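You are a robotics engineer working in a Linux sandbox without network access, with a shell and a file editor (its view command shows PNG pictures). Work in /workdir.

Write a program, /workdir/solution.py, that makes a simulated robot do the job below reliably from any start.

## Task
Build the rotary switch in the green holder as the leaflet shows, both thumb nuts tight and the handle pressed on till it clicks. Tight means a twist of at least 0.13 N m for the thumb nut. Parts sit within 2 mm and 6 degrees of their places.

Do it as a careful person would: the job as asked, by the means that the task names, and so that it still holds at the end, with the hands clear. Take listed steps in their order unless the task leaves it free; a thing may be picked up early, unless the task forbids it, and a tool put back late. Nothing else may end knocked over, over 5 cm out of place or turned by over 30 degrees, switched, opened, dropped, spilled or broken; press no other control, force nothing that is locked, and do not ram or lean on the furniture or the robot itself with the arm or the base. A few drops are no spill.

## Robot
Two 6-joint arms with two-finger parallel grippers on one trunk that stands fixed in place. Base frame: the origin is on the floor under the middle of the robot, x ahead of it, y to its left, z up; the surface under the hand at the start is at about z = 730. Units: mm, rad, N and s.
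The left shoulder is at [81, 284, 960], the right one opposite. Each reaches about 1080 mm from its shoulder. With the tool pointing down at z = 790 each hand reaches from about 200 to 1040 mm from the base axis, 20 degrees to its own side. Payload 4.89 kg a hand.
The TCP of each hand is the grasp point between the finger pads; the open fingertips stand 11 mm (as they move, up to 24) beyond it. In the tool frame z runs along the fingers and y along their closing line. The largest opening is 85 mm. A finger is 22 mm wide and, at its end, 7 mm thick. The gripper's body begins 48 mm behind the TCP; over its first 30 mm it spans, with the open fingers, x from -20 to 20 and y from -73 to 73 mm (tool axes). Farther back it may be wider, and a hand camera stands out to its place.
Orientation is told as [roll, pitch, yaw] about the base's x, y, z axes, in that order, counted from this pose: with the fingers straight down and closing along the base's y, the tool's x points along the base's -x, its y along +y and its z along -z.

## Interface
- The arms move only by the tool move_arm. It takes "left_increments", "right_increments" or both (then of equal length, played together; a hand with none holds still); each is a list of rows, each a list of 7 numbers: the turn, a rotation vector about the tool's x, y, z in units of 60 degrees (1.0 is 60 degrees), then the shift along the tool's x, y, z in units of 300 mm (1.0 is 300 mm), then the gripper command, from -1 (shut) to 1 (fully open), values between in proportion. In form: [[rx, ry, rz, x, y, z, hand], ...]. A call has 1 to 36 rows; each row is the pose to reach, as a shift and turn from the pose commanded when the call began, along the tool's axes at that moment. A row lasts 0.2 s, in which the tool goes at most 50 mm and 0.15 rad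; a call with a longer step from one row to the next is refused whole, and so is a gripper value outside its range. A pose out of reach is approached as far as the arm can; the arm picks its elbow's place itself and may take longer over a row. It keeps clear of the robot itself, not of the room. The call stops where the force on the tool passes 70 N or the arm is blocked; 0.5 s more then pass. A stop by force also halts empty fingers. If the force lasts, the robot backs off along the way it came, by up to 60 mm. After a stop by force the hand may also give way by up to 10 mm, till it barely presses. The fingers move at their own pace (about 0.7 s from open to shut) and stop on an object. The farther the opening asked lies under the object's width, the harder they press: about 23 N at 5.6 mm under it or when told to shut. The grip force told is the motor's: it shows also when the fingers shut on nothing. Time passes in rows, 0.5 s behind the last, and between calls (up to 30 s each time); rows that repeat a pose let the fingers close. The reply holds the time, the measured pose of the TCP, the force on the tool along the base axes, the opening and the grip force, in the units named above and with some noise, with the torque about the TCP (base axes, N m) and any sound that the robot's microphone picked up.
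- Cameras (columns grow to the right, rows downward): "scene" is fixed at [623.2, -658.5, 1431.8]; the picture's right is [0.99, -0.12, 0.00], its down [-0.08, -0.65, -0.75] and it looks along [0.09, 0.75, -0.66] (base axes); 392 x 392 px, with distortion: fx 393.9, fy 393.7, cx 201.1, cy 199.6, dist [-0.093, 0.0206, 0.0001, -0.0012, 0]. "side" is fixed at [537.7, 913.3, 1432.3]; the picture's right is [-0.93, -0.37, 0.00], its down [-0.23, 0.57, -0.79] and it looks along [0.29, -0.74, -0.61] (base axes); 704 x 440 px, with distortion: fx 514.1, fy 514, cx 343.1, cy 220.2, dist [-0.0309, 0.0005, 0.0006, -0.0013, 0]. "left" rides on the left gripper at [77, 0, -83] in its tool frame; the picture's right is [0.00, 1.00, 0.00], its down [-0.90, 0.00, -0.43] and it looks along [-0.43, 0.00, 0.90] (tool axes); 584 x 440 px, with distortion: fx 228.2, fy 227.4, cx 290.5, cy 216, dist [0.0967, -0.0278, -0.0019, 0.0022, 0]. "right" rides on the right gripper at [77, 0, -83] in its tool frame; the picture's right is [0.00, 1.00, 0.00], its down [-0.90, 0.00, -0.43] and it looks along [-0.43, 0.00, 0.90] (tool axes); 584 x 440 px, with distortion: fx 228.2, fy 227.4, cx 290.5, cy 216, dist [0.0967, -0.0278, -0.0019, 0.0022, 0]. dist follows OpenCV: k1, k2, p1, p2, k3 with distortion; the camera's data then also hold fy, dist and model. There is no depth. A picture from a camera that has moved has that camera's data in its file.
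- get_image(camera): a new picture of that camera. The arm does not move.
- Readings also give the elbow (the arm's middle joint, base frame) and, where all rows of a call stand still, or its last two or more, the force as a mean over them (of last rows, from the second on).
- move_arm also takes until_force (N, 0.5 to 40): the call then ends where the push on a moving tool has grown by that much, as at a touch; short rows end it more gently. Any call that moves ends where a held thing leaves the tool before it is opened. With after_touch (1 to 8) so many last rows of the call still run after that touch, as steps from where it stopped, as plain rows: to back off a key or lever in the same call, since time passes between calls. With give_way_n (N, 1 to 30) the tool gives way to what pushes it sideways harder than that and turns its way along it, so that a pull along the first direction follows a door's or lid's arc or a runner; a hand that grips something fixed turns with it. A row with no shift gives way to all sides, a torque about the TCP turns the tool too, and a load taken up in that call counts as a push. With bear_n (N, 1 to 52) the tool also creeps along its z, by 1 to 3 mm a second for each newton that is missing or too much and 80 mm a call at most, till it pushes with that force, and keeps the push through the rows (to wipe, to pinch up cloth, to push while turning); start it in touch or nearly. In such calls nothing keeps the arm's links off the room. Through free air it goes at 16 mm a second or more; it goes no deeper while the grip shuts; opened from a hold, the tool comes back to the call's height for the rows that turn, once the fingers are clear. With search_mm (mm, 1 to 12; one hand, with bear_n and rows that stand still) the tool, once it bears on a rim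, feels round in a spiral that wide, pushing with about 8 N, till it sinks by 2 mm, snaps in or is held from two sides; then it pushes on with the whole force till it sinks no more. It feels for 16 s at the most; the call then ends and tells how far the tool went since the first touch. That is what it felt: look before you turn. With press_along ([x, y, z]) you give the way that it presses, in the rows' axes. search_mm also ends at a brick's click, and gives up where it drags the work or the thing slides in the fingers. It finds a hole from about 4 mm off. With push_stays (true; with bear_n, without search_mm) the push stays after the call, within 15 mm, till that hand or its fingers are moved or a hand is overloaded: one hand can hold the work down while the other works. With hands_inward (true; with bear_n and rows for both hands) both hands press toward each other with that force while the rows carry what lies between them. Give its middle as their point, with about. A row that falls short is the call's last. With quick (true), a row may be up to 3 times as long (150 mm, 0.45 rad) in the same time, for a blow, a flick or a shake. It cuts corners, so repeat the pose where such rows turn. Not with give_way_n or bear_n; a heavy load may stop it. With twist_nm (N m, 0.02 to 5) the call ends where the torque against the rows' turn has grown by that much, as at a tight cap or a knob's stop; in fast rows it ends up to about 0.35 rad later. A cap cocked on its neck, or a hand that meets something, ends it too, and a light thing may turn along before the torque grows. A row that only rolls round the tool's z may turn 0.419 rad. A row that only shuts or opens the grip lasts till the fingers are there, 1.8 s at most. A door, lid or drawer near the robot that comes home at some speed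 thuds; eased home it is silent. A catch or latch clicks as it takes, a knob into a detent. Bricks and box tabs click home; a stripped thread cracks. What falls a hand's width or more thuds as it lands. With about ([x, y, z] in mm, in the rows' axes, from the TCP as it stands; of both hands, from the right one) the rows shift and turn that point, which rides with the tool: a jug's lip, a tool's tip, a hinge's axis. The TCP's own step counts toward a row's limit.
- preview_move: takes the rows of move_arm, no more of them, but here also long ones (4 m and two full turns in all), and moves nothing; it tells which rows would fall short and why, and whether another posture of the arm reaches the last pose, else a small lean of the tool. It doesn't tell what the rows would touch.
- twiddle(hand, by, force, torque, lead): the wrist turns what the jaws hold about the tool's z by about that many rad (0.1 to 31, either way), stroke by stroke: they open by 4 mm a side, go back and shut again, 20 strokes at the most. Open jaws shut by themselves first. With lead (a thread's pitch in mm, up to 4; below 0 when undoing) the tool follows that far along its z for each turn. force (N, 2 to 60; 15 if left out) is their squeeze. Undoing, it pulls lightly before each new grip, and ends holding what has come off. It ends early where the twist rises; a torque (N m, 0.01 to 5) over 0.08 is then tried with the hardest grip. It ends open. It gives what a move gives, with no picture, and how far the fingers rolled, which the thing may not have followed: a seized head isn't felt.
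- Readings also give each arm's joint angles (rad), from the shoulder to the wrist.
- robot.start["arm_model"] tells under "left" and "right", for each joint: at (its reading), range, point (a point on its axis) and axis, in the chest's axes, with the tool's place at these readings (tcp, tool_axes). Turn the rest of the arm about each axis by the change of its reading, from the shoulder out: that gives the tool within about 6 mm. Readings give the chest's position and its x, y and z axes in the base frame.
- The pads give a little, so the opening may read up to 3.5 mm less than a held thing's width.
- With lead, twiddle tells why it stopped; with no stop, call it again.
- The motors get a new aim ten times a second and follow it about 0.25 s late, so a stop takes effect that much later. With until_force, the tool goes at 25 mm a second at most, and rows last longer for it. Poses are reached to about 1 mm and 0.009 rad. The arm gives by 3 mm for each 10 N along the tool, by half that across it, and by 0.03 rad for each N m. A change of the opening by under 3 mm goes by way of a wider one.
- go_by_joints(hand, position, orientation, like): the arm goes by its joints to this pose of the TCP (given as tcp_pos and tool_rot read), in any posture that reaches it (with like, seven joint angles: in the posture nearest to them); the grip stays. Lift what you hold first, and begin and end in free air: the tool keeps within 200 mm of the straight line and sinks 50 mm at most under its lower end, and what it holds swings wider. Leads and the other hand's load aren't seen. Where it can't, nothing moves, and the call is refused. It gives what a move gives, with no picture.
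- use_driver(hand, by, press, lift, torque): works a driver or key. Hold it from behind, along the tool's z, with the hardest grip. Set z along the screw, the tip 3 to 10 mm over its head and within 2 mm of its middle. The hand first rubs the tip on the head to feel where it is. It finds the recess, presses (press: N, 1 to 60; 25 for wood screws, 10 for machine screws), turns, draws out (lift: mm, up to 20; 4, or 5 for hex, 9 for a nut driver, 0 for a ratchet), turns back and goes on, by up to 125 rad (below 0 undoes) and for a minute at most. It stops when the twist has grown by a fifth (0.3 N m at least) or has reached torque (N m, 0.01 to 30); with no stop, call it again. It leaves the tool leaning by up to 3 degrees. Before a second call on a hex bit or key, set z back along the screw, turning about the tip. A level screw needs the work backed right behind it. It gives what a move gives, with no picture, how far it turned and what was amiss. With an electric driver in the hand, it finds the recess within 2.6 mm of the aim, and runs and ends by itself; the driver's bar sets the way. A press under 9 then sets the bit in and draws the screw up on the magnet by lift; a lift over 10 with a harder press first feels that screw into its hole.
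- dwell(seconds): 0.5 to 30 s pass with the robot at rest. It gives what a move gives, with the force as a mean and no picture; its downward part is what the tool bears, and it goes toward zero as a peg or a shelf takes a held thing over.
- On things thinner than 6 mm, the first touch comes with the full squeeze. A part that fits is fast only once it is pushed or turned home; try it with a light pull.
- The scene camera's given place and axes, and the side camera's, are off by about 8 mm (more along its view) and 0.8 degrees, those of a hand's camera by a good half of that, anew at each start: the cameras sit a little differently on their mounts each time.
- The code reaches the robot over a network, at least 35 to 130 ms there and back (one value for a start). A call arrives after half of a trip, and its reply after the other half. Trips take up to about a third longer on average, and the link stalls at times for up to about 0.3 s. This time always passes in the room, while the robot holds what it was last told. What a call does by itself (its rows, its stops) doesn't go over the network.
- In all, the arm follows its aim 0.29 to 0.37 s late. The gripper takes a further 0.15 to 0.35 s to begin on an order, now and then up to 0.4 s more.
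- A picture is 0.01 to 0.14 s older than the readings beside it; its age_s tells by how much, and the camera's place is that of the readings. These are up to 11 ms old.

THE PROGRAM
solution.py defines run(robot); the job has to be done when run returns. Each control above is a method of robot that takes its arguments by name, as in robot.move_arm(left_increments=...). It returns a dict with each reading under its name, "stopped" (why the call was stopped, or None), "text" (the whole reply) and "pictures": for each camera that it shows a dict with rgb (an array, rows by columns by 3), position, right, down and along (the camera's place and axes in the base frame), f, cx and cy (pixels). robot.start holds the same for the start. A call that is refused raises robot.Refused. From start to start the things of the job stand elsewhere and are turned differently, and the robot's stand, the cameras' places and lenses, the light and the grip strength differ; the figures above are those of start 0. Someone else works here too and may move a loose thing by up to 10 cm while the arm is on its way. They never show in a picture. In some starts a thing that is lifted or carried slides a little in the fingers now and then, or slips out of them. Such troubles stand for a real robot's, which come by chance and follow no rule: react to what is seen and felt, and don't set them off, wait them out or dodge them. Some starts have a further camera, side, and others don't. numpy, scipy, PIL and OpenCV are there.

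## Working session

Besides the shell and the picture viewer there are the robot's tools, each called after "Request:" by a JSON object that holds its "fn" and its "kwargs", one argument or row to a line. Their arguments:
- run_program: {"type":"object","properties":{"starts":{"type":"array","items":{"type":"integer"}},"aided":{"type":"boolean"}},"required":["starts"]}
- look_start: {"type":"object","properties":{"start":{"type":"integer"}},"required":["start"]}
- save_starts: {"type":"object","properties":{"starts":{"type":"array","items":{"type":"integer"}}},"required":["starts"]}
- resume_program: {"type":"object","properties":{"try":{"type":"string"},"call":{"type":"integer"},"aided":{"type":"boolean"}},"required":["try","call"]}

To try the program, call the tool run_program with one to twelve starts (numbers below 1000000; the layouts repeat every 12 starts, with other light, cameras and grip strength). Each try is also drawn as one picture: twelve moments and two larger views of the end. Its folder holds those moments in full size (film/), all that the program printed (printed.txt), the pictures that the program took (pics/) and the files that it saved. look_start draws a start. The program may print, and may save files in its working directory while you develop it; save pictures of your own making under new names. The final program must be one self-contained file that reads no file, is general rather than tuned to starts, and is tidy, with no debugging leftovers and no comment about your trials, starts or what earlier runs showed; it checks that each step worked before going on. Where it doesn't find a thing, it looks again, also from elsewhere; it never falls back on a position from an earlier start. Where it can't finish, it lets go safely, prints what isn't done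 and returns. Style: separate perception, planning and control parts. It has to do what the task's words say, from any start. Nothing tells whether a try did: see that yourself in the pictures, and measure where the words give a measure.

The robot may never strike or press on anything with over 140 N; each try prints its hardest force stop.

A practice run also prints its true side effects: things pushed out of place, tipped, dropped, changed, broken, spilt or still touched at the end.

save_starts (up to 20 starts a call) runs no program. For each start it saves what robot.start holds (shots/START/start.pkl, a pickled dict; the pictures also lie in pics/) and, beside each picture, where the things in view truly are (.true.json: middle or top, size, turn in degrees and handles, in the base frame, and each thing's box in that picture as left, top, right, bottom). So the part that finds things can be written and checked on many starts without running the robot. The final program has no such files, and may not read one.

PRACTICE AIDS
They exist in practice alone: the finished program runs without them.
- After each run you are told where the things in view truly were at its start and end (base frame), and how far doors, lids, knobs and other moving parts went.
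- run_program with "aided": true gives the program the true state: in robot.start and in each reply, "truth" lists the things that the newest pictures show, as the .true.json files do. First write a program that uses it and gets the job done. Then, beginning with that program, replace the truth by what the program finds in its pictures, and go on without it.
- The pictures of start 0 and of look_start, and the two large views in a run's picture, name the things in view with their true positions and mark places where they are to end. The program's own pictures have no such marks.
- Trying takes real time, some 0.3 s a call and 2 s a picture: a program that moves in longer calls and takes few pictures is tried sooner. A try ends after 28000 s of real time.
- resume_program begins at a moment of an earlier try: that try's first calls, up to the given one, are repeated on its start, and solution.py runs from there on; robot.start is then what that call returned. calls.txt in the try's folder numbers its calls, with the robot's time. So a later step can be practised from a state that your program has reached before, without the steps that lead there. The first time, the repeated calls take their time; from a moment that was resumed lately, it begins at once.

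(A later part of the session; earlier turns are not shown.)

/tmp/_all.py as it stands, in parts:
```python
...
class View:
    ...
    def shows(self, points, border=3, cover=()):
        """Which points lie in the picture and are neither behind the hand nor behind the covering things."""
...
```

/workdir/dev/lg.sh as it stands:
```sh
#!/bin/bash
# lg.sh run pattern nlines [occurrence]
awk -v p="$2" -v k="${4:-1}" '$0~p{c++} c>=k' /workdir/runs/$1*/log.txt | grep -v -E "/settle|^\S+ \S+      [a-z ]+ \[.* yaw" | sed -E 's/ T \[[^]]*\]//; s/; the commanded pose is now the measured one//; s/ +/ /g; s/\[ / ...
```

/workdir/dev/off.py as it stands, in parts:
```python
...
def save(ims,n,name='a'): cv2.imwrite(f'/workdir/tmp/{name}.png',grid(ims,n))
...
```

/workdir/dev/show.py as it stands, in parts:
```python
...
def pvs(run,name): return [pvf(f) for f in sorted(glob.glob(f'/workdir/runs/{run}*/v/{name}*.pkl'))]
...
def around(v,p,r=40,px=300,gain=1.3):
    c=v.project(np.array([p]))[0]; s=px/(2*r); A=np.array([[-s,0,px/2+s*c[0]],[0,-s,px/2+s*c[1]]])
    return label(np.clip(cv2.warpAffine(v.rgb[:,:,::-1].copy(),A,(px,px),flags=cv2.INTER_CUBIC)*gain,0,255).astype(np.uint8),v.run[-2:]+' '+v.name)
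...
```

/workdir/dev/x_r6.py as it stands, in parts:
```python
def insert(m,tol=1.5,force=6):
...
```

Request:
{"fn": "run_program", "kwargs": {
  "starts": [41,43,44,45]
}}

```text
start 41: the program ran to its end; ended at 380 s after 117 calls; force stops 0; side effects: none; picture: runs/019_start41/film.png
truly, at the start (base frame, mm): rear plate middle [636.0, -32.0, 771.0], turned -46.0 degrees; flat spindle middle [855.0, -130.0, 778.0], turned -90.0 degrees; contact deck middle [620.0, 97.0, 737.0], turned 4.0 degrees; red cam middle [858.0, -67.0, 735.0], turned 66.0 degrees; contact bridge middle [722.0, -317.0, 735.0], turned -166.0 degrees; contact bridge middle [708.0, -427.0, 735.0], turned 100.0 degrees; contact deck middle [805.0, 187.0, 737.0], turned 67.0 degrees; yellow cam middle [748.0, -150.0, 735.0], turned 18.0 degrees; contact bridge middle [726.0, -240.0, 735.0], turned 71.0 degrees; contact bridge middle [506.0, -214.0, 735.0], turned -103.0 degrees; contact deck middle [858.0, 356.0, 737.0], turned -148.0 degrees; blue cam middle [848.0, 34.0, 735.0], turned 77.0 degrees; contact bridge middle [656.0, -161.0, 735.0], turned 26.0 degrees; contact bridge middle [682.0, -126.0, 735.0], turned 167.0 degrees; front plate middle [580.0, 378.0, 738.0], turned -79.0 degrees; marking plate middle [624.0, 247.0, 734.0], turned -28.0 degrees
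truly, at the end (base frame, mm): rear plate middle [645.0, -7.0, 779.0], turned -17.0 degrees; flat spindle middle [855.0, -130.0, 778.0], turned -90.0 degrees; contact deck middle [620.0, 97.0, 737.0], turned 4.0 degrees; red cam middle [858.0, -67.0, 735.0], turned 66.0 degrees; contact bridge middle [722.0, -317.0, 735.0], turned -166.0 degrees; contact bridge middle [708.0, -427.0, 735.0], turned 100.0 degrees; contact deck middle [805.0, 187.0, 737.0], turned 67.0 degrees; yellow cam middle [748.0, -150.0, 735.0], turned 18.0 degrees; contact bridge middle [726.0, -240.0, 735.0], turned 71.0 degrees; contact bridge middle [506.0, -214.0, 735.0], turned -103.0 degrees; contact deck middle [858.0, 356.0, 737.0], turned -148.0 degrees; blue cam middle [848.0, 34.0, 735.0], turned 77.0 degrees; contact bridge middle [656.0, -161.0, 735.0], turned 26.0 degrees; contact bridge middle [682.0, -126.0, 735.0], turned 167.0 degrees; front plate middle [580.0, 378.0, 738.0], turned -79.0 degrees; marking plate middle [624.0, 247.0, 734.0], turned -28.0 degrees
rear plate: the rear plate left the fingers
rear plate: the rear plate left the fingers
Giving up: the rear plate could not be fitted. Not done: rear plate, spindle, deck 1, red cam, bridge 1, bridge 2, deck 2, yellow cam, bridge 3, bridge 4, deck 3, blue cam, bridge 5, bridge 6, front plate, thumb nut 1, thumb nut 2, marking plate, handle.

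start 43: the program crashed; ended at 1271 s after 564 calls; force stops 1, the hardest at 86 N; side effects: none; picture: runs/019_start43/film.png
truly, at the start (base frame, mm): rear plate middle [670.0, 134.0, 771.0], turned -41.0 degrees; flat spindle middle [905.0, -130.0, 778.0], turned -90.0 degrees; contact deck middle [593.0, 270.0, 737.0], turned -60.0 degrees; red cam middle [653.0, -15.0, 735.0], turned -4.0 degrees; contact bridge middle [808.0, -113.0, 735.0], turned -157.0 degrees; contact bridge middle [707.0, -59.0, 735.0], turned 165.0 degrees; contact deck middle [821.0, 269.0, 737.0], turned -53.0 degrees; yellow cam middle [783.0, -374.0, 735.0], turned -95.0 degrees; contact bridge middle [675.0, -168.0, 735.0], turned 12.0 degrees; contact bridge middle [858.0, -80.0, 735.0], turned 46.0 degrees; contact deck middle [1048.0, 318.0, 737.0], turned 43.0 degrees; blue cam middle [690.0, 44.0, 735.0], turned 144.0 degrees; contact bridge middle [814.0, -153.0, 735.0], turned -48.0 degrees; contact bridge middle [880.0, 17.0, 735.0], turned 46.0 degrees; front plate middle [777.0, 160.0, 738.0], turned 84.0 degrees; marking plate middle [933.0, 239.0, 734.0], turned -101.0 degrees
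truly, at the end (base frame, mm): rear plate middle [771.0, 8.0, 776.0], turned 91.0 degrees; flat spindle middle [750.0, 10.0, 776.0], turned -97.0 degrees; contact deck middle [772.0, 8.0, 776.0], turned -89.0 degrees; red cam middle [778.0, 9.0, 776.0], turned -105.0 degrees; contact bridge middle [748.0, 8.0, 795.0], turned -89.0 degrees; contact bridge middle [763.0, 8.0, 757.0], turned 91.0 degrees; contact deck middle [787.0, 9.0, 776.0], turned -89.0 degrees; yellow cam middle [763.0, 10.0, 775.0], turned -97.0 degrees; contact bridge middle [778.0, 9.0, 757.0], turned 91.0 degrees; contact bridge middle [748.0, 8.0, 757.0], turned -89.0 degrees; contact deck middle [757.0, 8.0, 777.0], turned -89.0 degrees; blue cam middle [747.0, 10.0, 776.0], turned -61.0 degrees; contact bridge middle [777.0, 9.0, 795.0], turned 91.0 degrees; contact bridge middle [762.0, 8.0, 795.0], turned 90.0 degrees; front plate middle [741.0, 9.0, 776.0], turned 91.0 degrees; marking plate middle [733.0, 8.0, 776.0], turned 91.0 degrees
marking plate: the marking plate left the fingers
handle: the handle does not click
Giving up: the handle left the fingers. Not done: handle.
Traceback (most recent call last):
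  File "solution.py", line 1714, in run
    builder.finish()
    ~~~~~~~~~~~~~~^^
  File "solution.py", line 1705, in finish
    self.team.park()
    ~~~~~~~~~~~~~~^^
  File "solution.py", line 1406, in park
    self.travel(PARKING[self.arm.side])
    ~~~~~~~~~~~^^^^^^^^^^^^^^^^^^^^^^^^
  File "solution.py", line 1414, in travel
    return arm.go(poses[0], *poses, poses[-1], goal, rest=3)
           ~~~~~~^^^^^^^^^^^^^^^^^^^^^^^^^^^^^^^^^^^^^^^^^^^
  File "solution.py", line 1336, in go
    raise Trouble(f'the {self.side} hand did not get through ({stopped or "it fell short"})')
<run_path>.Trouble: the right hand did not get through (it fell short)

start 44: the program ran to its end; ended at 905 s after 386 calls; force stops 0; side effects: none; picture: runs/019_start44/film.png
truly, at the start (base frame, mm): rear plate middle [700.0, 106.0, 771.0], turned -131.0 degrees; flat spindle middle [955.0, -130.0, 778.0], turned -90.0 degrees; contact deck middle [796.0, 331.0, 737.0], turned 141.0 degrees; red cam middle [739.0, -90.0, 735.0], turned 88.0 degrees; contact bridge middle [855.0, 256.0, 735.0], turned 95.0 degrees; contact bridge middle [977.0, -236.0, 735.0], turned 141.0 degrees; contact deck middle [619.0, 313.0, 737.0], turned 110.0 degrees; yellow cam middle [758.0, -296.0, 735.0], turned 43.0 degrees; contact bridge middle [677.0, -119.0, 735.0], turned 64.0 degrees; contact bridge middle [929.0, -286.0, 735.0], turned 29.0 degrees; contact deck middle [946.0, 231.0, 737.0], turned -31.0 degrees; blue cam middle [754.0, -242.0, 735.0], turned 37.0 degrees; contact bridge middle [851.0, -159.0, 735.0], turned 39.0 degrees; contact bridge middle [929.0, -355.0, 735.0], turned 100.0 degrees; front plate middle [965.0, -19.0, 738.0], turned 11.0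 degrees; marking plate middle [720.0, -5.0, 734.0], turned 71.0 degrees
truly, at the end (base frame, mm): rear plate middle [840.0, 5.0, 781.0], turned -90.0 degrees; flat spindle middle [840.0, 5.0, 789.0], turned -90.0 degrees; contact deck middle [840.0, 5.0, 780.0], turned 90.0 degrees; red cam middle [840.0, 4.0, 774.0], turned 90.0 degrees; contact bridge middle [859.0, 5.0, 789.0], turned -90.0 degrees; contact bridge middle [820.0, 5.0, 774.0], turned 91.0 degrees; contact deck middle [839.0, 4.0, 795.0], turned 90.0 degrees; yellow cam middle [840.0, 4.0, 789.0], turned 90.0 degrees; contact bridge middle [741.0, 85.0, 735.0], turned -90.0 degrees; contact bridge middle [858.0, 5.0, 774.0], turned -90.0 degrees; contact deck middle [839.0, 5.0, 765.0], turned -90.0 degrees; blue cam middle [840.0, 5.0, 804.0], turned 90.0 degrees; contact bridge middle [859.0, 5.0, 804.0], turned -90.0 degrees; contact bridge middle [821.0, 5.0, 789.0], turned 90.0 degrees; front plate middle [965.0, -19.0, 738.0], turned 11.0 degrees; marking plate middle [720.0, -5.0, 734.0], turned 71.0 degrees
bridge 6: the fingers shut to 0.2 mm on the bridge
bridge 6: the fingers shut to 0.3 mm on the bridge
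bridge 6: the fingers shut to 0.0 mm on the bridge
bridge 6: the bridge met something over its place
Giving up: the bridge 6 could not be fitted. Not done: bridge 6, front plate, thumb nut 1, thumb nut 2, marking plate, handle.

start 45: the program ran to its end; ended at 1257 s after 565 calls; force stops 1, the hardest at 84 N; side effects: none; picture: runs/019_start45/film.png
truly, at the start (base frame, mm): rear plate middle [686.0, 266.0, 771.0], turned -165.0 degrees; flat spindle middle [905.0, -30.0, 778.0], turned -90.0 degrees; contact deck middle [565.0, 349.0, 737.0], turned 92.0 degrees; red cam middle [666.0, 175.0, 735.0], turned 147.0 degrees; contact bridge middle [687.0, 3.0, 735.0], turned 47.0 degrees; contact bridge middle [891.0, 48.0, 735.0], turned -74.0 degrees; contact deck middle [767.0, 413.0, 737.0], turned -5.0 degrees; yellow cam middle [660.0, 97.0, 735.0], turned 68.0 degrees; contact bridge middle [753.0, 8.0, 735.0], turned 64.0 degrees; contact bridge middle [905.0, 108.0, 735.0], turned 160.0 degrees; contact deck middle [920.0, 450.0, 737.0], turned 160.0 degrees; blue cam middle [820.0, 207.0, 735.0], turned -66.0 degrees; contact bridge middle [918.0, -244.0, 735.0], turned 38.0 degrees; contact bridge middle [808.0, -31.0, 735.0], turned -86.0 degrees; front plate middle [843.0, 295.0, 738.0], turned -53.0 degrees; marking plate middle [598.0, 35.0, 734.0], turned -28.0 degrees
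truly, at the end (base frame, mm): rear plate middle [717.0, 149.0, 769.0], turned 87.0 degrees; flat spindle middle [693.0, 151.0, 759.0], turned 170.0 degrees; contact deck middle [718.0, 149.0, 769.0], turned 87.0 degrees; red cam middle [723.0, 147.0, 771.0], turned -10.0 degrees; contact bridge middle [730.0, 149.0, 753.0], turned 87.0 degrees; contact bridge middle [716.0, 149.0, 788.0], turned 87.0 degrees; contact deck middle [731.0, 148.0, 775.0], turned -93.0 degrees; yellow cam middle [709.0, 148.0, 765.0], turned -10.0 degrees; contact bridge middle [702.0, 150.0, 783.0], turned 87.0 degrees; contact bridge middle [688.0, 151.0, 777.0], turned -93.0 degrees; contact deck middle [704.0, 150.0, 763.0], turned 87.0 degrees; blue cam middle [695.0, 150.0, 759.0], turned 170.0 degrees; contact bridge middle [702.0, 150.0, 741.0], turned 87.0 degrees; contact bridge middle [716.0, 150.0, 747.0], turned -93.0 degrees; front plate middle [689.0, 151.0, 757.0], turned -93.0 degrees; marking plate middle [672.0, 149.0, 750.0], turned -93.0 degrees
handle: the handle does not click
Giving up: the handle left the fingers. Not done: handle.
```

```bash
cd /workdir/dev; W=260 ./lg.sh 019_start45 "STEP handle" 60; echo; W=260 ./lg.sh 019_start43 "STEP handle" 40
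```

```text
[545 1212] STEP handle cpu 94
[545 1212] TAKE handle [697.78 -166.37 730. ] yaw 63.9 0.65 left Grip(along='y', width=13.0, tip=11.5, offset=0.0, pivot=10.0) pitch 0.0 open 35.0
[546 1218] l _take/travel 24 p [698.1 -166. 802.4] F [0.1 -0.5 0.2] gap 34.8 0.1 
[547 1218] LOOK 085_handle_look_at
[547 1218] SEEN ('handle', '[0.02 0.3 0. ] [-0. -0. -0.87]', 0.57)
[548 1221] l _take/feel 3 {'until_force': 6} p [695.7 -165.1 765.6] F [-0.5 0.9 0.3] gap 34.8 0.1 
[551 1225] l _take/set_gap 1 p [698.4 -166.2 765.8] F [-0.1 -0.5 -0.4] gap 12.9 31.8 
[552 1226] l _take/shift 3 p [698.1 -167.5 780.5] F [-0.5 0.2 -0.6] gap 12.9 31.8 
[553 1232] l _fit/travel 27 p [789.6 105.8 877.6] F [0.2 -0.1 0.4] gap 12.9 32.3 
[554 1232] LOOK 086_handle_fit
[554 1232] HELD handle [-0.42 0. 0. ] [-0. 2.86 0. ] 0.65 as is 0.57 seat moved [0. 0. 0.] [0. 0. 0.]
[555 1234] l _slide_in/feel 3 {'until_force': 6} p [790. 105.1 870.8] F [0.2 1.3 -0.5] gap 12.9 32.2 
[557 1236] over [0.4 0.07 13.1 ]
[558 1238] l _slide_in/feel 3 {'until_force': 6} p [789.5 105.3 859.2] F [0.4 -0.3 0.9] gap 12.9 31.7 heard: snap stopped in row 3 (left hand): force
[558 1238] over [-0.03 0.27 1.4 ]
[558 1238] over [-0.03 0.27 1.4 ]
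[559 1239] l _press_home/feel 3 {'until_force': 12} p [789.8 105.1 859.2] F [0.2 0.1 2.2] gap 12.9 31.6 stopped in row 2 (left hand): force
[559 1239] over [0.27 0.07 1.4 ]
[560 1240] l _press_home/feel 3 {'until_force': 20} p [790.3 104.7 858.9] F [0.3 0. 1. ] gap 12.9 31.8 stopped in row 2 (left hand): force
[560 1240] over [0.77 -0.26 1.1 ]
[561 1242] l _press_home/feel 3 {'until_force': 28} p [791.2 104.5 858.8] F [-0.5 0.4 25.6] gap 12.9 31.5 
[561 1242] over [1.85 -0.53 1. ]
[562 1244] l _press_home/feel 3 {'until_force': 36} p [791.6 104.2 857.8] F [-3.4 0.2 5.4] gap 12.9 31.4 stopped in row 2 (left hand): force
[562 1244] RECOVER Trouble('the handle does not click')
[562 1244] PUT [680.05 104.96 730. ] yaw 90.0
[563 1247] l _put_down/travel 22 p [724.4 99.2 876.6] F [-1.5 -0.3 1. ] gap 0.0 26.0 stops so far: 1, the hardest at 84 N stopped in row 14 (left hand): the force on the tool passed its limit at 84 N (the readings are from after the stop)
[564 1255] l park/travel 30 p [428.2 461.8 908.9] F [0. -0.2 0.3] gap 85.2 0.0 stops so far: 1, the hardest at 84 N
[565 1257] l park/travel 10 p [423.5 469.3 1054.5] F [-0.2 0.8 0.9] gap 85.2 0.0 stops so far: 1, the hardest at 84 N

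[543 1216] STEP handle cpu 93
[543 1216] TAKE handle [682.74 -271.7 730. ] yaw -54.9 0.66 right Grip(along='y', width=13.0, tip=11.5, offset=0.0, pivot=10.0) pitch 0.0 open 35.0
[544 1223] l park/travel 30 p [444.1 436.6 1044.2] F [-0.1 0.1 0. ] gap 85.2 0.0 
[545 1226] l park/travel 8 p [418.5 469.1 1049.2] F [-0.2 0.6 -0.2] gap 85.2 0.1 
[546 1232] r _take/travel 29 p [682.8 -272.5 803.3] F [-0.3 -0.1 -0.6] gap 35.4 0.0 
[547 1232] LOOK 085_handle_look_at
[547 1232] SEEN ('handle', '[0.1 0.04 -0. ] [0. -0. -1.85]', 0.59)
[548 1235] r _take/feel 3 {'until_force': 6} p [682.9 -271.8 766.2] F [0.7 -0.4 -1.1] gap 35.4 0.0 
[549 1236] r _take/set_gap 1 p [682.9 -271.9 766.2] F [-0.7 0.1 -0.4] gap 13.4 35.8 
[550 1238] r _take/shift 3 p [682.9 -271.8 779.6] F [0.5 -0.3 -1. ] gap 13.0 35.7 
[551 1243] r _fit/travel 25 p [790.8 5.1 877. ] F [0.6 -0.2 0.9] gap 13.0 35.9 
[552 1243] LOOK 086_handle_fit
[552 1243] HELD handle [-0.29 0. 0. ] [-0. 2.44 0. ] 0.7 as is 0.6 seat moved [0. 0. 0.] [0. 0. 0.]
[553 1245] r _slide_in/feel 3 {'until_force': 6} p [790.9 5.3 870.9] F [0.1 0.1 0. ] gap 13.0 35.8 
[556 1248] over [0.41 -0.29 13.1 ]
[557 1249] r _slide_in/feel 3 {'until_force': 6} p [790.8 4.6 859.5] F [-0.5 -0.2 0.9] gap 13.0 35.8 heard: snap stopped in row 3 (right hand): force
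[557 1249] over [0.31 -0.39 1.3 ]
[557 1249] over [0.31 -0.39 1.3 ]
[558 1250] r _press_home/feel 3 {'until_force': 12} p [790.8 4.7 859.5] F [-0.6 -0.1 0.7] gap 13.0 36.1 stopped in row 2 (right hand): force
[558 1250] over [0.27 -0.29 1.3 ]
[559 1252] r _press_home/feel 3 {'until_force': 20} p [790.9 4.8 859.5] F [-0.3 0. 0.4] gap 13.0 35.8 stopped in row 3 (right hand): force
[559 1252] over [0.37 -0.19 1.3 ]
[560 1253] r _press_home/feel 3 {'until_force': 28} p [791.3 5.1 859.3] F [-3.2 -2.1 24.6] gap 13.0 36.7 
[560 1253] over [0.81 0.11 1.1 ]
[561 1255] r _press_home/feel 3 {'until_force': 36} p [792.8 5.4 857.9] F [-3.5 -0.3 4.6] gap 13.0 35.4 stopped in row 2 (right hand): force
[561 1255] RECOVER Trouble('the handle does not click')
[561 1255] PUT [680.26 4.91 730. ] yaw 89.9
[562 1259] r _put_down/travel 22 p [709.7 6.8 840.6] F [-24. -1.1 13.5] gap 0.1 22.2 stops so far: 1, the hardest at 86 N stopped in row 14 (right hand): the force on the tool passed its limit at 86 N (the readings are from after the stop)
[563 1267] r park/travel 30 p [417.4 -407.8 815.2] F [-0.6 -0.2 1. ] gap 85.2 0.0 stops so far: 1, the hardest at 86 N
[564 1271] r park/travel 14 p [378.3 -438.8 1067.1] F [0.3 -0.4 0.1] gap 85.2 0.0 stops so far: 1, the hardest at 86 N
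```

View /workdir/runs/019_start45/film.png

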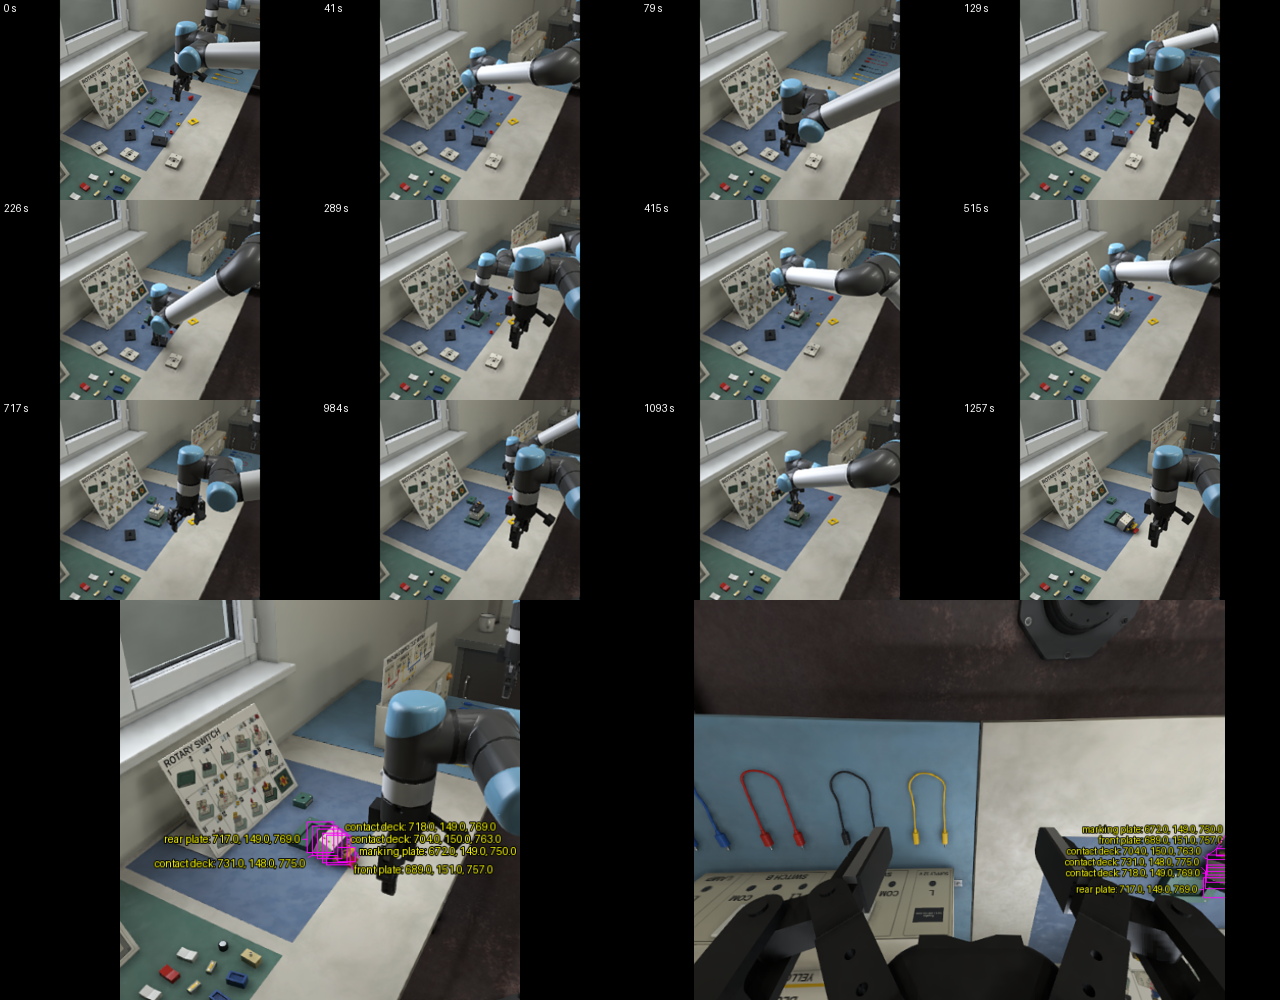

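```bash
cd /workdir/dev; W=210 ./lg.sh 019_start41 "STEP rear" 60; echo; W=210 ./lg.sh 019_start44 "STEP bridge 6" 48 | grep -v LOOK
```

```text
[58 170] STEP rear plate cpu 66
[58 170] TAKE rear plate [635.72 -31.84 730. ] yaw 133.6 0.7 right Grip(along='y', width=56, tip=9.5, offset=0.0, pivot=52) pitch 0.0 open 78
[59 206] r _take/travel 23 p [635.8 -33.1 854.1] F [-0.6 -0.3 -0.2] gap 77.9 0.0 
[60 206] LOOK 027_rearplate_look_at
[60 206] SEEN ('rear plate', '[0.14 0.11 -0. ] [-0. 0. -0.12]', 0.59)
[62 212] r _take/feel 5 {'until_force': 6} p [635.5 -29.6 756.8] F [0. 0.6 0. ] gap 78.1 0.1 
[65 216] r _take/set_gap 1 p [636.1 -32.2 760.3] F [0. -0.8 0.8] gap 56.1 41.3 
[66 218] r _take/shift 3 p [636. -32.4 775.9] F [-0.8 -0.2 0.5] gap 0.0 33.9 stopped in row 3 (right hand): the held thing left the tool
[66 218] RECOVER Trouble('the rear plate left the fingers')
[67 220] r let_go/set_gap 1 p [636. -32.4 776. ] F [0.3 0.5 0.1] gap 8.0 0.0 
[68 222] r _recover/shift 5 p [636. -32.5 807.2] F [0.8 -0.2 0.1] gap 8.0 0.0 
[69 225] r view/travel 14 p [679.5 -62.2 874.9] F [0.3 0.2 -1.2] gap 84.9 0.1 
[70 225] LOOK 028_rearplate_look_round
[71 231] r view/travel 26 p [643.3 19.2 875. ] F [0.3 0.6 0.6] gap 84.9 0.0 
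[72 231] LOOK 029_rearplate_look_round
[72 231] NOTE leaflet [163.5 -4.5 4.5] 0.68 stand [855.15 -130.32 730. ] yaw 89.9
[72 231] STEP rear plate cpu 72
[72 231] TAKE rear plate [635.39 -31.69 730. ] yaw 133.7 0.6 right Grip(along='y', width=56, tip=9.5, offset=0.0, pivot=52) pitch 0.0 open 78
[73 243] r _take/travel 27 p [635.3 -31. 855.1] F [-0.2 0.2 -0.4] gap 78.6 0.1 
[74 243] LOOK 030_rearplate_look_at
[74 243] SEEN ('rear plate', '[0.15 -0.01 -0. ] [-0. 0. -0.13]', 0.62)
[75 248] r _take/feel 5 {'until_force': 6} p [636.6 -35.5 760. ] F [1. -0.4 0.6] gap 78.6 0.0 
[84 258] r _take/set_gap 1 p [636.1 -31.9 758.4] F [0.2 0.3 0.2] gap 56.3 42.0 
[85 260] r _take/shift 3 p [636.2 -32.6 773. ] F [0.1 0.2 -1. ] gap 56.3 41.5 
[86 263] r _fit/travel 29 p [682.7 -14.9 790.7] F [1.2 0.9 2.9] gap 4.4 39.3 stopped in row 14 (right hand): the held thing left the tool
[86 263] RECOVER Trouble('the rear plate left the fingers')
[87 265] r let_go/set_gap 1 p [682. -15.4 790. ] F [-0.5 1. 2.9] gap 12.0 0.3 
[88 267] r _recover/shift 5 p [682.5 -16.5 819.9] F [0. 0. -0.1] gap 12.0 0.0 
[89 271] r view/travel 17 p [725.3 -48.9 875.7] F [0.6 -1. 0.6] gap 84.6 0.1 
[90 271] LOOK 031_rearplate_look_round
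[91 277] r view/travel 26 p [692.5 33.4 874.8] F [0. 0.9 -0.3] gap 84.6 0.0 
[92 277] LOOK 032_rearplate_look_round
[92 277] NOTE leaflet [163.5 -4.5 4.5] 0.68 stand [855.15 -130.32 730. ] yaw 89.9
[92 277] STEP rear plate cpu 79
[92 277] TAKE rear plate [737.35 -372.64 730. ] yaw -0.3 0.23 right Grip(along='y', width=56, tip=9.5, offset=0.0, pivot=52) pitch 0.0 open 78
[93 289] r _take/travel 28 p [730.5 -374. 856.4] F [-0.5 0.3 -0.3] gap 79.0 0.0 
[94 289] LOOK 033_rearplate_look_at
[94 289] SEEN None
[95 294] r view/travel 19 p [760.4 -419.1 874.2] F [0.1 0.1 0.2] gap 85.2 0.0 
[96 294] LOOK 034_rearplate_look_round
[97 300] r view/travel 26 p [772.7 -332.7 874. ] F [0.4 -0.4 0. ] gap 85.2 0.1 
[98 300] LOOK 035_rearplate_look_round
[98 300] NOTE leaflet [163.5 -4.5 4.5] 0.68 stand [855.15 -130.32 730. ] yaw 89.9
[98 300] STEP rear plate cpu 85
[98 300] TAKE rear plate [647.65 -317.33 730. ] yaw -0.0 0.31 right Grip(along='y', width=56, tip=9.5, offset=0.0, pivot=52) pitch 0.0 open 78
[99 311] r _take/travel 17 p [649.2 -316.4 853.8] F [-0.3 -0.5 -0.2] gap 78.1 0.0 
[100 311] LOOK 036_rearplate_look_at
[100 311] SEEN None
[101 316] r view/travel 18 p [674.9 -362.9 874.3] F [0.1 0.8 0.3] gap 85.1 0.1 
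[102 316] LOOK 037_rearplate_look_round
[103 322] r view/travel 26 p [679.6 -274.2 874.5] F [0.3 -0.4 0.8] gap 85.1 0.0 
[104 322] LOOK 038_rearplate_look_round
[104 322] NOTE leaflet [163.5 -4.5 4.5] 0.68 stand [855.15 -130.32 730. ] yaw 89.9
[104 322] STEP rear plate cpu 91
[104 322] TAKE rear plate [630.68 -306.51 730. ] yaw 90.0 0.24 right Grip(along='y', width=56, tip=9.5, offset=0.0, pivot=52) pitch 0.0 open 78
[105 335] r _take/travel 30 p [632.8 -306.4 853. ] F [-0.5 0.2 0.2] gap 78.4 0.0 
[106 335] LOOK 039_rearplate_look_at
[106 335] SEEN None
[107 339] r view/travel 14 p [657.9 -351.9 875.6] F [0. 0.4 -0.2] gap 85.4 0.0 
[108 339] LOOK 040_rearplate_look_round

[322 751] STEP bridge 6 cpu 83
[322 751] TAKE bridge [670.41 -116.54 730. ] yaw 66.2 0.26 right Grip(along='x', width=16, tip=5.5, offset=-6.5, pivot=10.0) pitch 0.0 open 38
[323 758] r _take/travel 24 p [718.4 -81. 868.8] F [0.3 0.5 1.6] gap 38.0 0.1 
[324 761] r _take/travel 15 p [664. -112.2 790.6] F [0. -0.7 0. ] gap 38.0 0.1 
[325 761] SEEN ('bridge', '[-1.45 -1.64 0. ] [0. -0. -1.52]', 0.48)
[327 765] r _take/feel 3 {'until_force': 6} p [663.8 -112.6 759.7] F [0.7 0. 0.4] gap 38.0 0.0 
[332 770] r _take/set_gap 1 p [663.9 -112.6 759.8] F [-0.4 0. 0.1] gap 0.2 19.7 
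[332 770] RECOVER Trouble('the fingers shut to 0.2 mm on the bridge')
[333 772] r let_go/set_gap 1 p [663.9 -112.6 759.8] F [0.3 0.8 0.1] gap 7.9 0.1 
[334 773] r _recover/shift 5 p [664.8 -112.5 788.7] F [0. 0.3 -0.6] gap 7.9 0.0 
[335 777] r view/travel 15 p [702.8 -147.1 876.2] F [0.3 -0.2 0.6] gap 85.3 0.0 
[337 783] r view/travel 26 p [680.4 -62.7 876.7] F [0.1 0.2 0.8] gap 85.3 0.1 
[338 783] NOTE leaflet [184.5 30. 4.5] 0.69 stand [954.61 -130.22 730. ] yaw 90.1
[338 783] STEP bridge 6 cpu 87
[338 783] TAKE bridge [669.49 -114.55 730. ] yaw -115.4 1.0 right Grip(along='x', width=16, tip=5.5, offset=-6.5, pivot=10.0) pitch 0.0 open 38
[339 794] r _take/travel 24 p [662.5 -113.5 789.8] F [-0.1 0.2 -0.8] gap 38.0 0.2 
[340 794] SEEN ('bridge', '[-6.27 3.55 -0. ] [0. 0. -6.07]', 0.44)
[340 794] STEP bridge 6 cpu 88
[340 794] TAKE bridge [675.39 -110.4 730. ] yaw -121.4 1.0 right Grip(along='x', width=16, tip=5.5, offset=-6.5, pivot=10.0) pitch 0.0 open 38
[341 798] r _take/travel 12 p [670.6 -105.9 790.3] F [0. -0.4 -0.5] gap 38.0 0.0 
[342 798] SEEN ('bridge', '[-0.63 0.19 -0. ] [0. 0. 0.2]', 0.49)
[344 802] r _take/feel 3 {'until_force': 6} p [672.1 -107.8 760. ] F [-0.3 0.6 0.4] gap 38.0 0.0 
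[346 804] r _take/set_gap 1 p [669.5 -106. 760.1] F [-0.3 0.4 -0.1] gap 0.3 19.4 
[346 804] RECOVER Trouble('the fingers shut to 0.3 mm on the bridge')
[347 806] r let_go/set_gap 1 p [669.5 -106. 760.1] F [-1. -0.2 0.4] gap 8.1 0.1 
[348 807] r _recover/shift 5 p [668.6 -105.4 789.5] F [0.5 0.4 -0.4] gap 8.1 0.0 
[349 811] r view/travel 15 p [706.6 -139.9 875.7] F [0. 0.2 -0.3] gap 85.1 0.1 
[351 817] r view/travel 26 p [683.3 -56.1 875.7] F [0. -0.1 0.4] gap 85.1 0.0 
[352 817] NOTE leaflet [184.5 30. 4.5] 0.69 stand [954.61 -130.22 730. ] yaw 90.1
[352 817] STEP bridge 6 cpu 93
[352 817] TAKE bridge [675.87 -109.97 730. ] yaw -121.2 1.0 right Grip(along='x', width=16, tip=5.5, offset=-6.5, pivot=10.0) pitch 0.0 open 38
[353 829] r _take/travel 25 p [669.8 -105.7 788.8] F [0.9 -1.3 0.5] gap 38.4 0.0 
[354 829] SEEN ('bridge', '[-0.02 -0.15 -0. ] [0. 0. 3.17]', 0.47)
[356 833] r _take/feel 3 {'until_force': 6} p [670. -108.4 759.8] F [0.5 0.1 -0.1] gap 38.4 0.1 
[359 836] r _take/set_gap 1 p [670.2 -106.9 760. ] F [0.1 -0.5 0.4] gap 0.0 19.9 
[359 836] RECOVER Trouble('the fingers shut to 0.0 mm on the bridge')
[360 838] r let_go/set_gap 1 p [670.2 -106.9 760.1] F [-0.1 -0.1 0.5] gap 8.0 0.0 
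[361 839] r _recover/shift 5 p [670.5 -106.9 789.3] F [-0.5 0.3 -0.1] gap 8.0 0.1 
[362 843] r view/travel 15 p [709.2 -142.4 876.6] F [0.7 -1.9 0.2] gap 84.8 0.0 
```

```bash
cd /workdir/dev; grep -h "heard" ../runs/019_*/log.txt | sed -E 's/ T \[[^]]*\]//' | cut -c1-200; grep -h -E "HELD|PLACED" ../runs/019_start45/log.txt | cut -c1-150 | tail -40; grep -n "marking" ../runs/019_start43/log.txt | cut -c1-160 | tail -22
```

```text
[557 1249]      r _slide_in/feel 3 {'until_force': 6} p [790.8   4.6 859.5] F [-0.5 -0.2  0.9] gap 13.0 35.8 heard: snap stopped in row 3 (right hand): force
[558 1238]      l _slide_in/feel 3 {'until_force': 6} p [789.5 105.3 859.2] F [ 0.4 -0.3  0.9] gap 12.9 31.7 heard: snap stopped in row 3 (left hand): force
[70 237]   HELD rear plate [ 0.22  0.   -0.  ] [-0.    0.04 -0.  ] 0.51 as is 0.46 seat moved [0. 0. 0.] [0. 0. 0.]
[81 251]   PLACED rear plate [-0.11  0.13  0.31] [-0.19  0.19  0.05] 0.65
[94 283]   HELD spindle [-0.    1.75 -0.  ] [ 0.04 -0.   -0.  ] 0.65 as is 0.61 seat moved [0. 0. 0.] [0. 0. 0.]
[101 292]   PLACED spindle [-0.12  1.3  -0.65] [ 0.32 -0.05  0.14] 0.73
[119 348]   HELD deck 1 [-0.13  0.   -0.  ] [-0.   -0.34 -0.  ] 0.73 as is 0.71 seat moved [0. 0. 0.] [0. 0. 0.]
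[126 360]   PLACED deck [-0.6  -0.    0.24] [-0.39  0.19 -0.03] 0.74
[138 381]   HELD red cam [-0.21  0.    0.  ] [-0.    1.19  0.  ] 0.52 as is 0.49 seat moved [0. 0. 0.] [0. 0. 0.]
[149 396]   PLACED red cam [-0.53  0.01 -0.47] [-0.18 -0.29 -0.52] 0.53
[158 419]   HELD bridge 1 [-0.   -2.34  0.11] [-9.42 -0.   -0.  ] 0.53 as is 0.52 seat moved [ 0.69  0.5  -0.  ] [ 0.   -0.    0.08]
[164 430]   PLACED bridge [ 0.19 -0.71  0.3 ] [1.3  0.39 0.1 ] 0.4
[173 450]   HELD bridge 2 [ 0.   -0.34  0.  ] [-3.39 -0.    0.  ] 0.48 as is 0.48 seat moved [-0.57  0.34  0.  ] [-0.   -0.   -0.15]
[181 462]   PLACED bridge [-0.58 -0.58  0.01] [ 0.05 -0.26  1.77] 0.46
[192 484]   HELD deck 2 [-0.  0. -0.] [-0.    0.08 -0.  ] 0.71 as is 0.71 seat moved [0. 0. 0.] [0. 0. 0.]
[200 496]   PLACED deck [ 0.07 -0.64  0.  ] [-0.08  0.2  -0.17] 0.72
[209 515]   HELD yellow cam [-0.    0.12 -0.  ] [-0.84 -0.   -0.  ] 0.72 as is 0.67 seat moved [0. 0. 0.] [0. 0. 0.]
[218 527]   PLACED yellow cam [ 0.06  0.08 -0.57] [0.68 0.09 0.17] 0.61
[227 545]   HELD bridge 3 [-0.   -0.93  0.  ] [-3.11  0.   -0.  ] 0.48 as is 0.5 seat moved [-0.02 -0.47 -0.  ] [-0.    0.   -0.18]
[233 555]   PLACED bridge [ 0.64 -1.26 -0.18] [0.32 0.05 0.15] 0.3
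[242 572]   HELD bridge 4 [-0.   -0.53  0.01] [-3.58 -0.    0.  ] 0.5 as is 0.54 seat moved [-0.14 -0.38  0.  ] [-0.   0.  -0.1]
[250 584]   PLACED bridge [0.   0.35 0.25] [-1.23 -0.02  0.32] 0.43
[259 606]   HELD deck 3 [-0.14  0.   -0.  ] [-0.  -0.1 -0. ] 0.71 as is 0.7 seat moved [0. 0. 0.] [0. 0. 0.]
[271 622]   PLACED deck [ 0.02 -0.46  0.11] [ 0.03 -0.13  0.24] 0.74
[280 638]   HELD blue cam [-0.01  0.    0.  ] [-0.    0.93  0.  ] 0.5 as is 0.49 seat moved [0. 0. 0.] [0. 0. 0.]
[291 652]   PLACED blue cam [-0.72  0.46  0.84] [-0.31 -1.25  1.02] 0.57
[303 680]   HELD bridge 5 [-0.   -0.02  0.  ] [ 1.46 -0.   -0.  ] 0.51 as is 0.44 seat moved [0.16 0.69 0.  ] [-0.    0.    0.13]
[313 711]   PLACED bridge [0.18 0.03 0.62] [ 1.22 -0.14  0.  ] 0.39
[326 744]   HELD bridge 6 [-0.   -0.12 -0.  ] [-2.57 -0.    0.  ] 0.45 as is 0.44 seat moved [ 0.08 -0.32  0.  ] [-0.    0.    0.06]
[335 756]   PLACED bridge [-0.55  0.01  0.57] [ 1.55 -0.06  0.31] 0.47
[346 787]   HELD front plate [-0.09  0.    0.  ] [-0.   -0.01 -0.  ] 0.63 as is 0.62 seat moved [0. 0. 0.] [0. 0. 0.]
[354 797]   PLACED front plate [-0.44 -0.31  0.  ] [-0.34  0.23  0.36] 0.6
[368 829]   HELD thumb nut 1 [ 0.33  0.   -0.02] [-0.    2.14  0.  ] 0.56 as is 0.44 seat moved [0. 0. 0.] [0. 0. 0.]
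[433 975]   PLACED thumb nut [ 0.39 -0.28 -1.24] [ 0.72  2.76 -0.1 ] 0.69
[457 1032]   HELD thumb nut 2 [-0.09  0.   -0.  ] [-0.    2.09  0.  ] 0.48 as is 0.48 seat moved [0. 0. 0.] [0. 0. 0.]
[521 1175]   PLACED thumb nut [-0.12 -0.7  -0.26] [ 0.68  1.69 -0.04] 0.73
[531 1195]   HELD marking plate [-0.14  0.    0.  ] [-0.   -0.59 -0.  ] 0.71 as is 0.67 seat moved [0. 0. 0.] [0. 0. 0.]
[545 1212]   PLACED marking plate [0.08 0.34 0.18] [0.02 0.1  0.33] 0.77
[554 1232]   HELD handle [-0.42  0.    0.  ] [-0.    2.86  0.  ] 0.65 as is 0.57 seat moved [0. 0. 0.] [0. 0. 0.]
63:[58 169]      marking plate [932.87 239.32 730.  ] yaw 78.8 0.73 
660:[509 1139] STEP marking plate cpu 88
661:[509 1139]  TAKE marking plate [932.87 239.32 730.  ] yaw 78.8 0.73 left Grip(along='y', width=52, tip=2, offset=0.0, pivot=10.0) pitch 0.0 open 74
666:[514 1158]   LOOK 079_markingplate_look_at
667:[514 1158]   SEEN ('marking plate', '[-0.24 -0.07  0.  ] [-0.   -0.   -0.14]', 0.74)
675:[521 1172]  RECOVER Trouble('the marking plate left the fingers')
679:[525 1180]   LOOK 080_markingplate_look_round
681:[527 1186]   LOOK 081_markingplate_look_round
683:[527 1186]      marking plate [870.39 134.31 730.  ] yaw 2.3 0.76 
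695:[527 1186] STEP marking plate cpu 92
696:[527 1186]  TAKE marking plate [870.39 134.31 730.  ] yaw 2.3 0.76 left Grip(along='y', width=52, tip=2, offset=0.0, pivot=10.0) pitch 0.0 open 74
698:[529 1193]   LOOK 082_markingplate_look_at
699:[529 1193]   SEEN ('marking plate', '[-0.19 -0.11 -0.  ] [ 0.    0.   -0.06]', 0.78)
704:[534 1205]   LOOK 083_markingplate_fit
705:[534 1205]   HELD marking plate [-0.06  0.   -0.  ] [ 0.  -0.4 -0. ] 0.7 as is 0.68 seat moved [0. 0. 0.] [0. 0. 0.]
716:[543 1216]   LOOK 084_markingplate_check_fitted
717:[543 1216]   PLACED marking plate [-0.32 -0.04  0.28] [-0.   -1.12  0.14] 0.77
```

```bash
cd /workdir/dev; grep -n "HELD\|SEEN" ../runs/019_start44/log.txt | tail -8 | cut -c1-170; cat > /tmp/a.py <<'E'
import sys; sys.path.insert(0,'/workdir/dev')
from show import *
ims=[around(v,np.array([670,0,760.]),70,300) for v in pvs('019_start41','03[12]_')]
ims+=[around(v,np.array([676,-119,735.]),40,300) for v in pvs('019_start44','*bridge6_look_at')[:3]]
ims+=[around(v,np.array([676,-119,735.]),40,300) for v in pvs('019_start44','*bridge6_look_round')[:2]]
ims+=[around(v,np.array([676,-119,735.]),40,300) for v in pvs('019_start44','0*setup_tile*') if v.shows(np.array([[676,-119,735.]]),20)[0]][:3]
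save(ims,5)
E
python /tmp/a.py; grep -n " bridge \[" ../runs/019_start44/log.txt | head -12
```

```text
428:[313 738]   HELD bridge 5 [-0.   0.3  0. ] [ 1.18 -0.    0.  ] 0.49 as is 0.48 seat moved [-0.6   1.17 -0.  ] [ 0.   -0.    0.19]
446:[325 761]   SEEN ('bridge', '[-1.45 -1.64  0.  ] [ 0.   -0.   -1.52]', 0.48)
487:[340 794]   SEEN ('bridge', '[-6.27  3.55 -0.  ] [ 0.    0.   -6.07]', 0.44)
492:[342 798]   SEEN ('bridge', '[-0.63  0.19 -0.  ] [0.  0.  0.2]', 0.49)
531:[354 829]   SEEN ('bridge', '[-0.02 -0.15 -0.  ] [0.   0.   3.17]', 0.47)
571:[367 861]   SEEN ('bridge', '[-7.53  2.   -0.  ] [ 0.    0.   -5.37]', 0.44)
576:[369 865]   SEEN ('bridge', '[-0.45 -0.02  0.  ] [ 0.   -0.   -0.65]', 0.47)
585:[377 878]   HELD bridge 6 [-0.    0.93 -0.  ] [-0.28 -0.   -0.  ] 0.32 as is 0.16 seat moved [ 0.42 -0.6  -0.  ] [ 0.   -0.    0.33]
75:[59 177]      bridge [ 929.02 -286.3   730.  ] yaw 28.9 0.54 
76:[59 177]      bridge [ 976.78 -235.73  730.  ] yaw -38.1 0.53 
77:[59 177]      bridge [855.04 255.98 730.  ] yaw -84.8 0.5 
78:[59 177]      bridge [ 928.91 -354.54  730.  ] yaw -79.5 0.44 
80:[59 177]      bridge [ 850.57 -159.06  730.  ] yaw 39.7 0.43 
85:[59 177]      bridge [ 759.87 -295.57  730.  ] yaw 42.2 0.32 unused
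189:[132 347]  TAKE bridge [ 929.02 -286.3   730.  ] yaw 28.9 0.54 right Grip(along='x', width=16, tip=5.5, offset=-6.5, pivot=10.0) pitch -0.1 open 38
217:[155 400]   PLACED bridge [-0.82  1.1   0.47] [ 1.52 -0.3   1.63] 0.28
219:[155 400]  TAKE bridge [ 976.78 -235.73  730.  ] yaw -38.1 0.53 right Grip(along='x', width=16, tip=5.5, offset=-6.5, pivot=10.0) pitch 0.2 open 38
242:[173 434]   PLACED bridge [-1.1  -0.18  0.03] [-0.22 -0.38  0.94] 0.4
298:[213 523]  TAKE bridge [855.04 255.98 730.  ] yaw -84.8 0.5 left Grip(along='x', width=16, tip=5.5, offset=-6.5, pivot=10.0) pitch -0.1 open 38
325:[235 572]   PLACED bridge [-0.56 -0.06  0.6 ] [ 0.61 -0.47  0.63] 0.36
```

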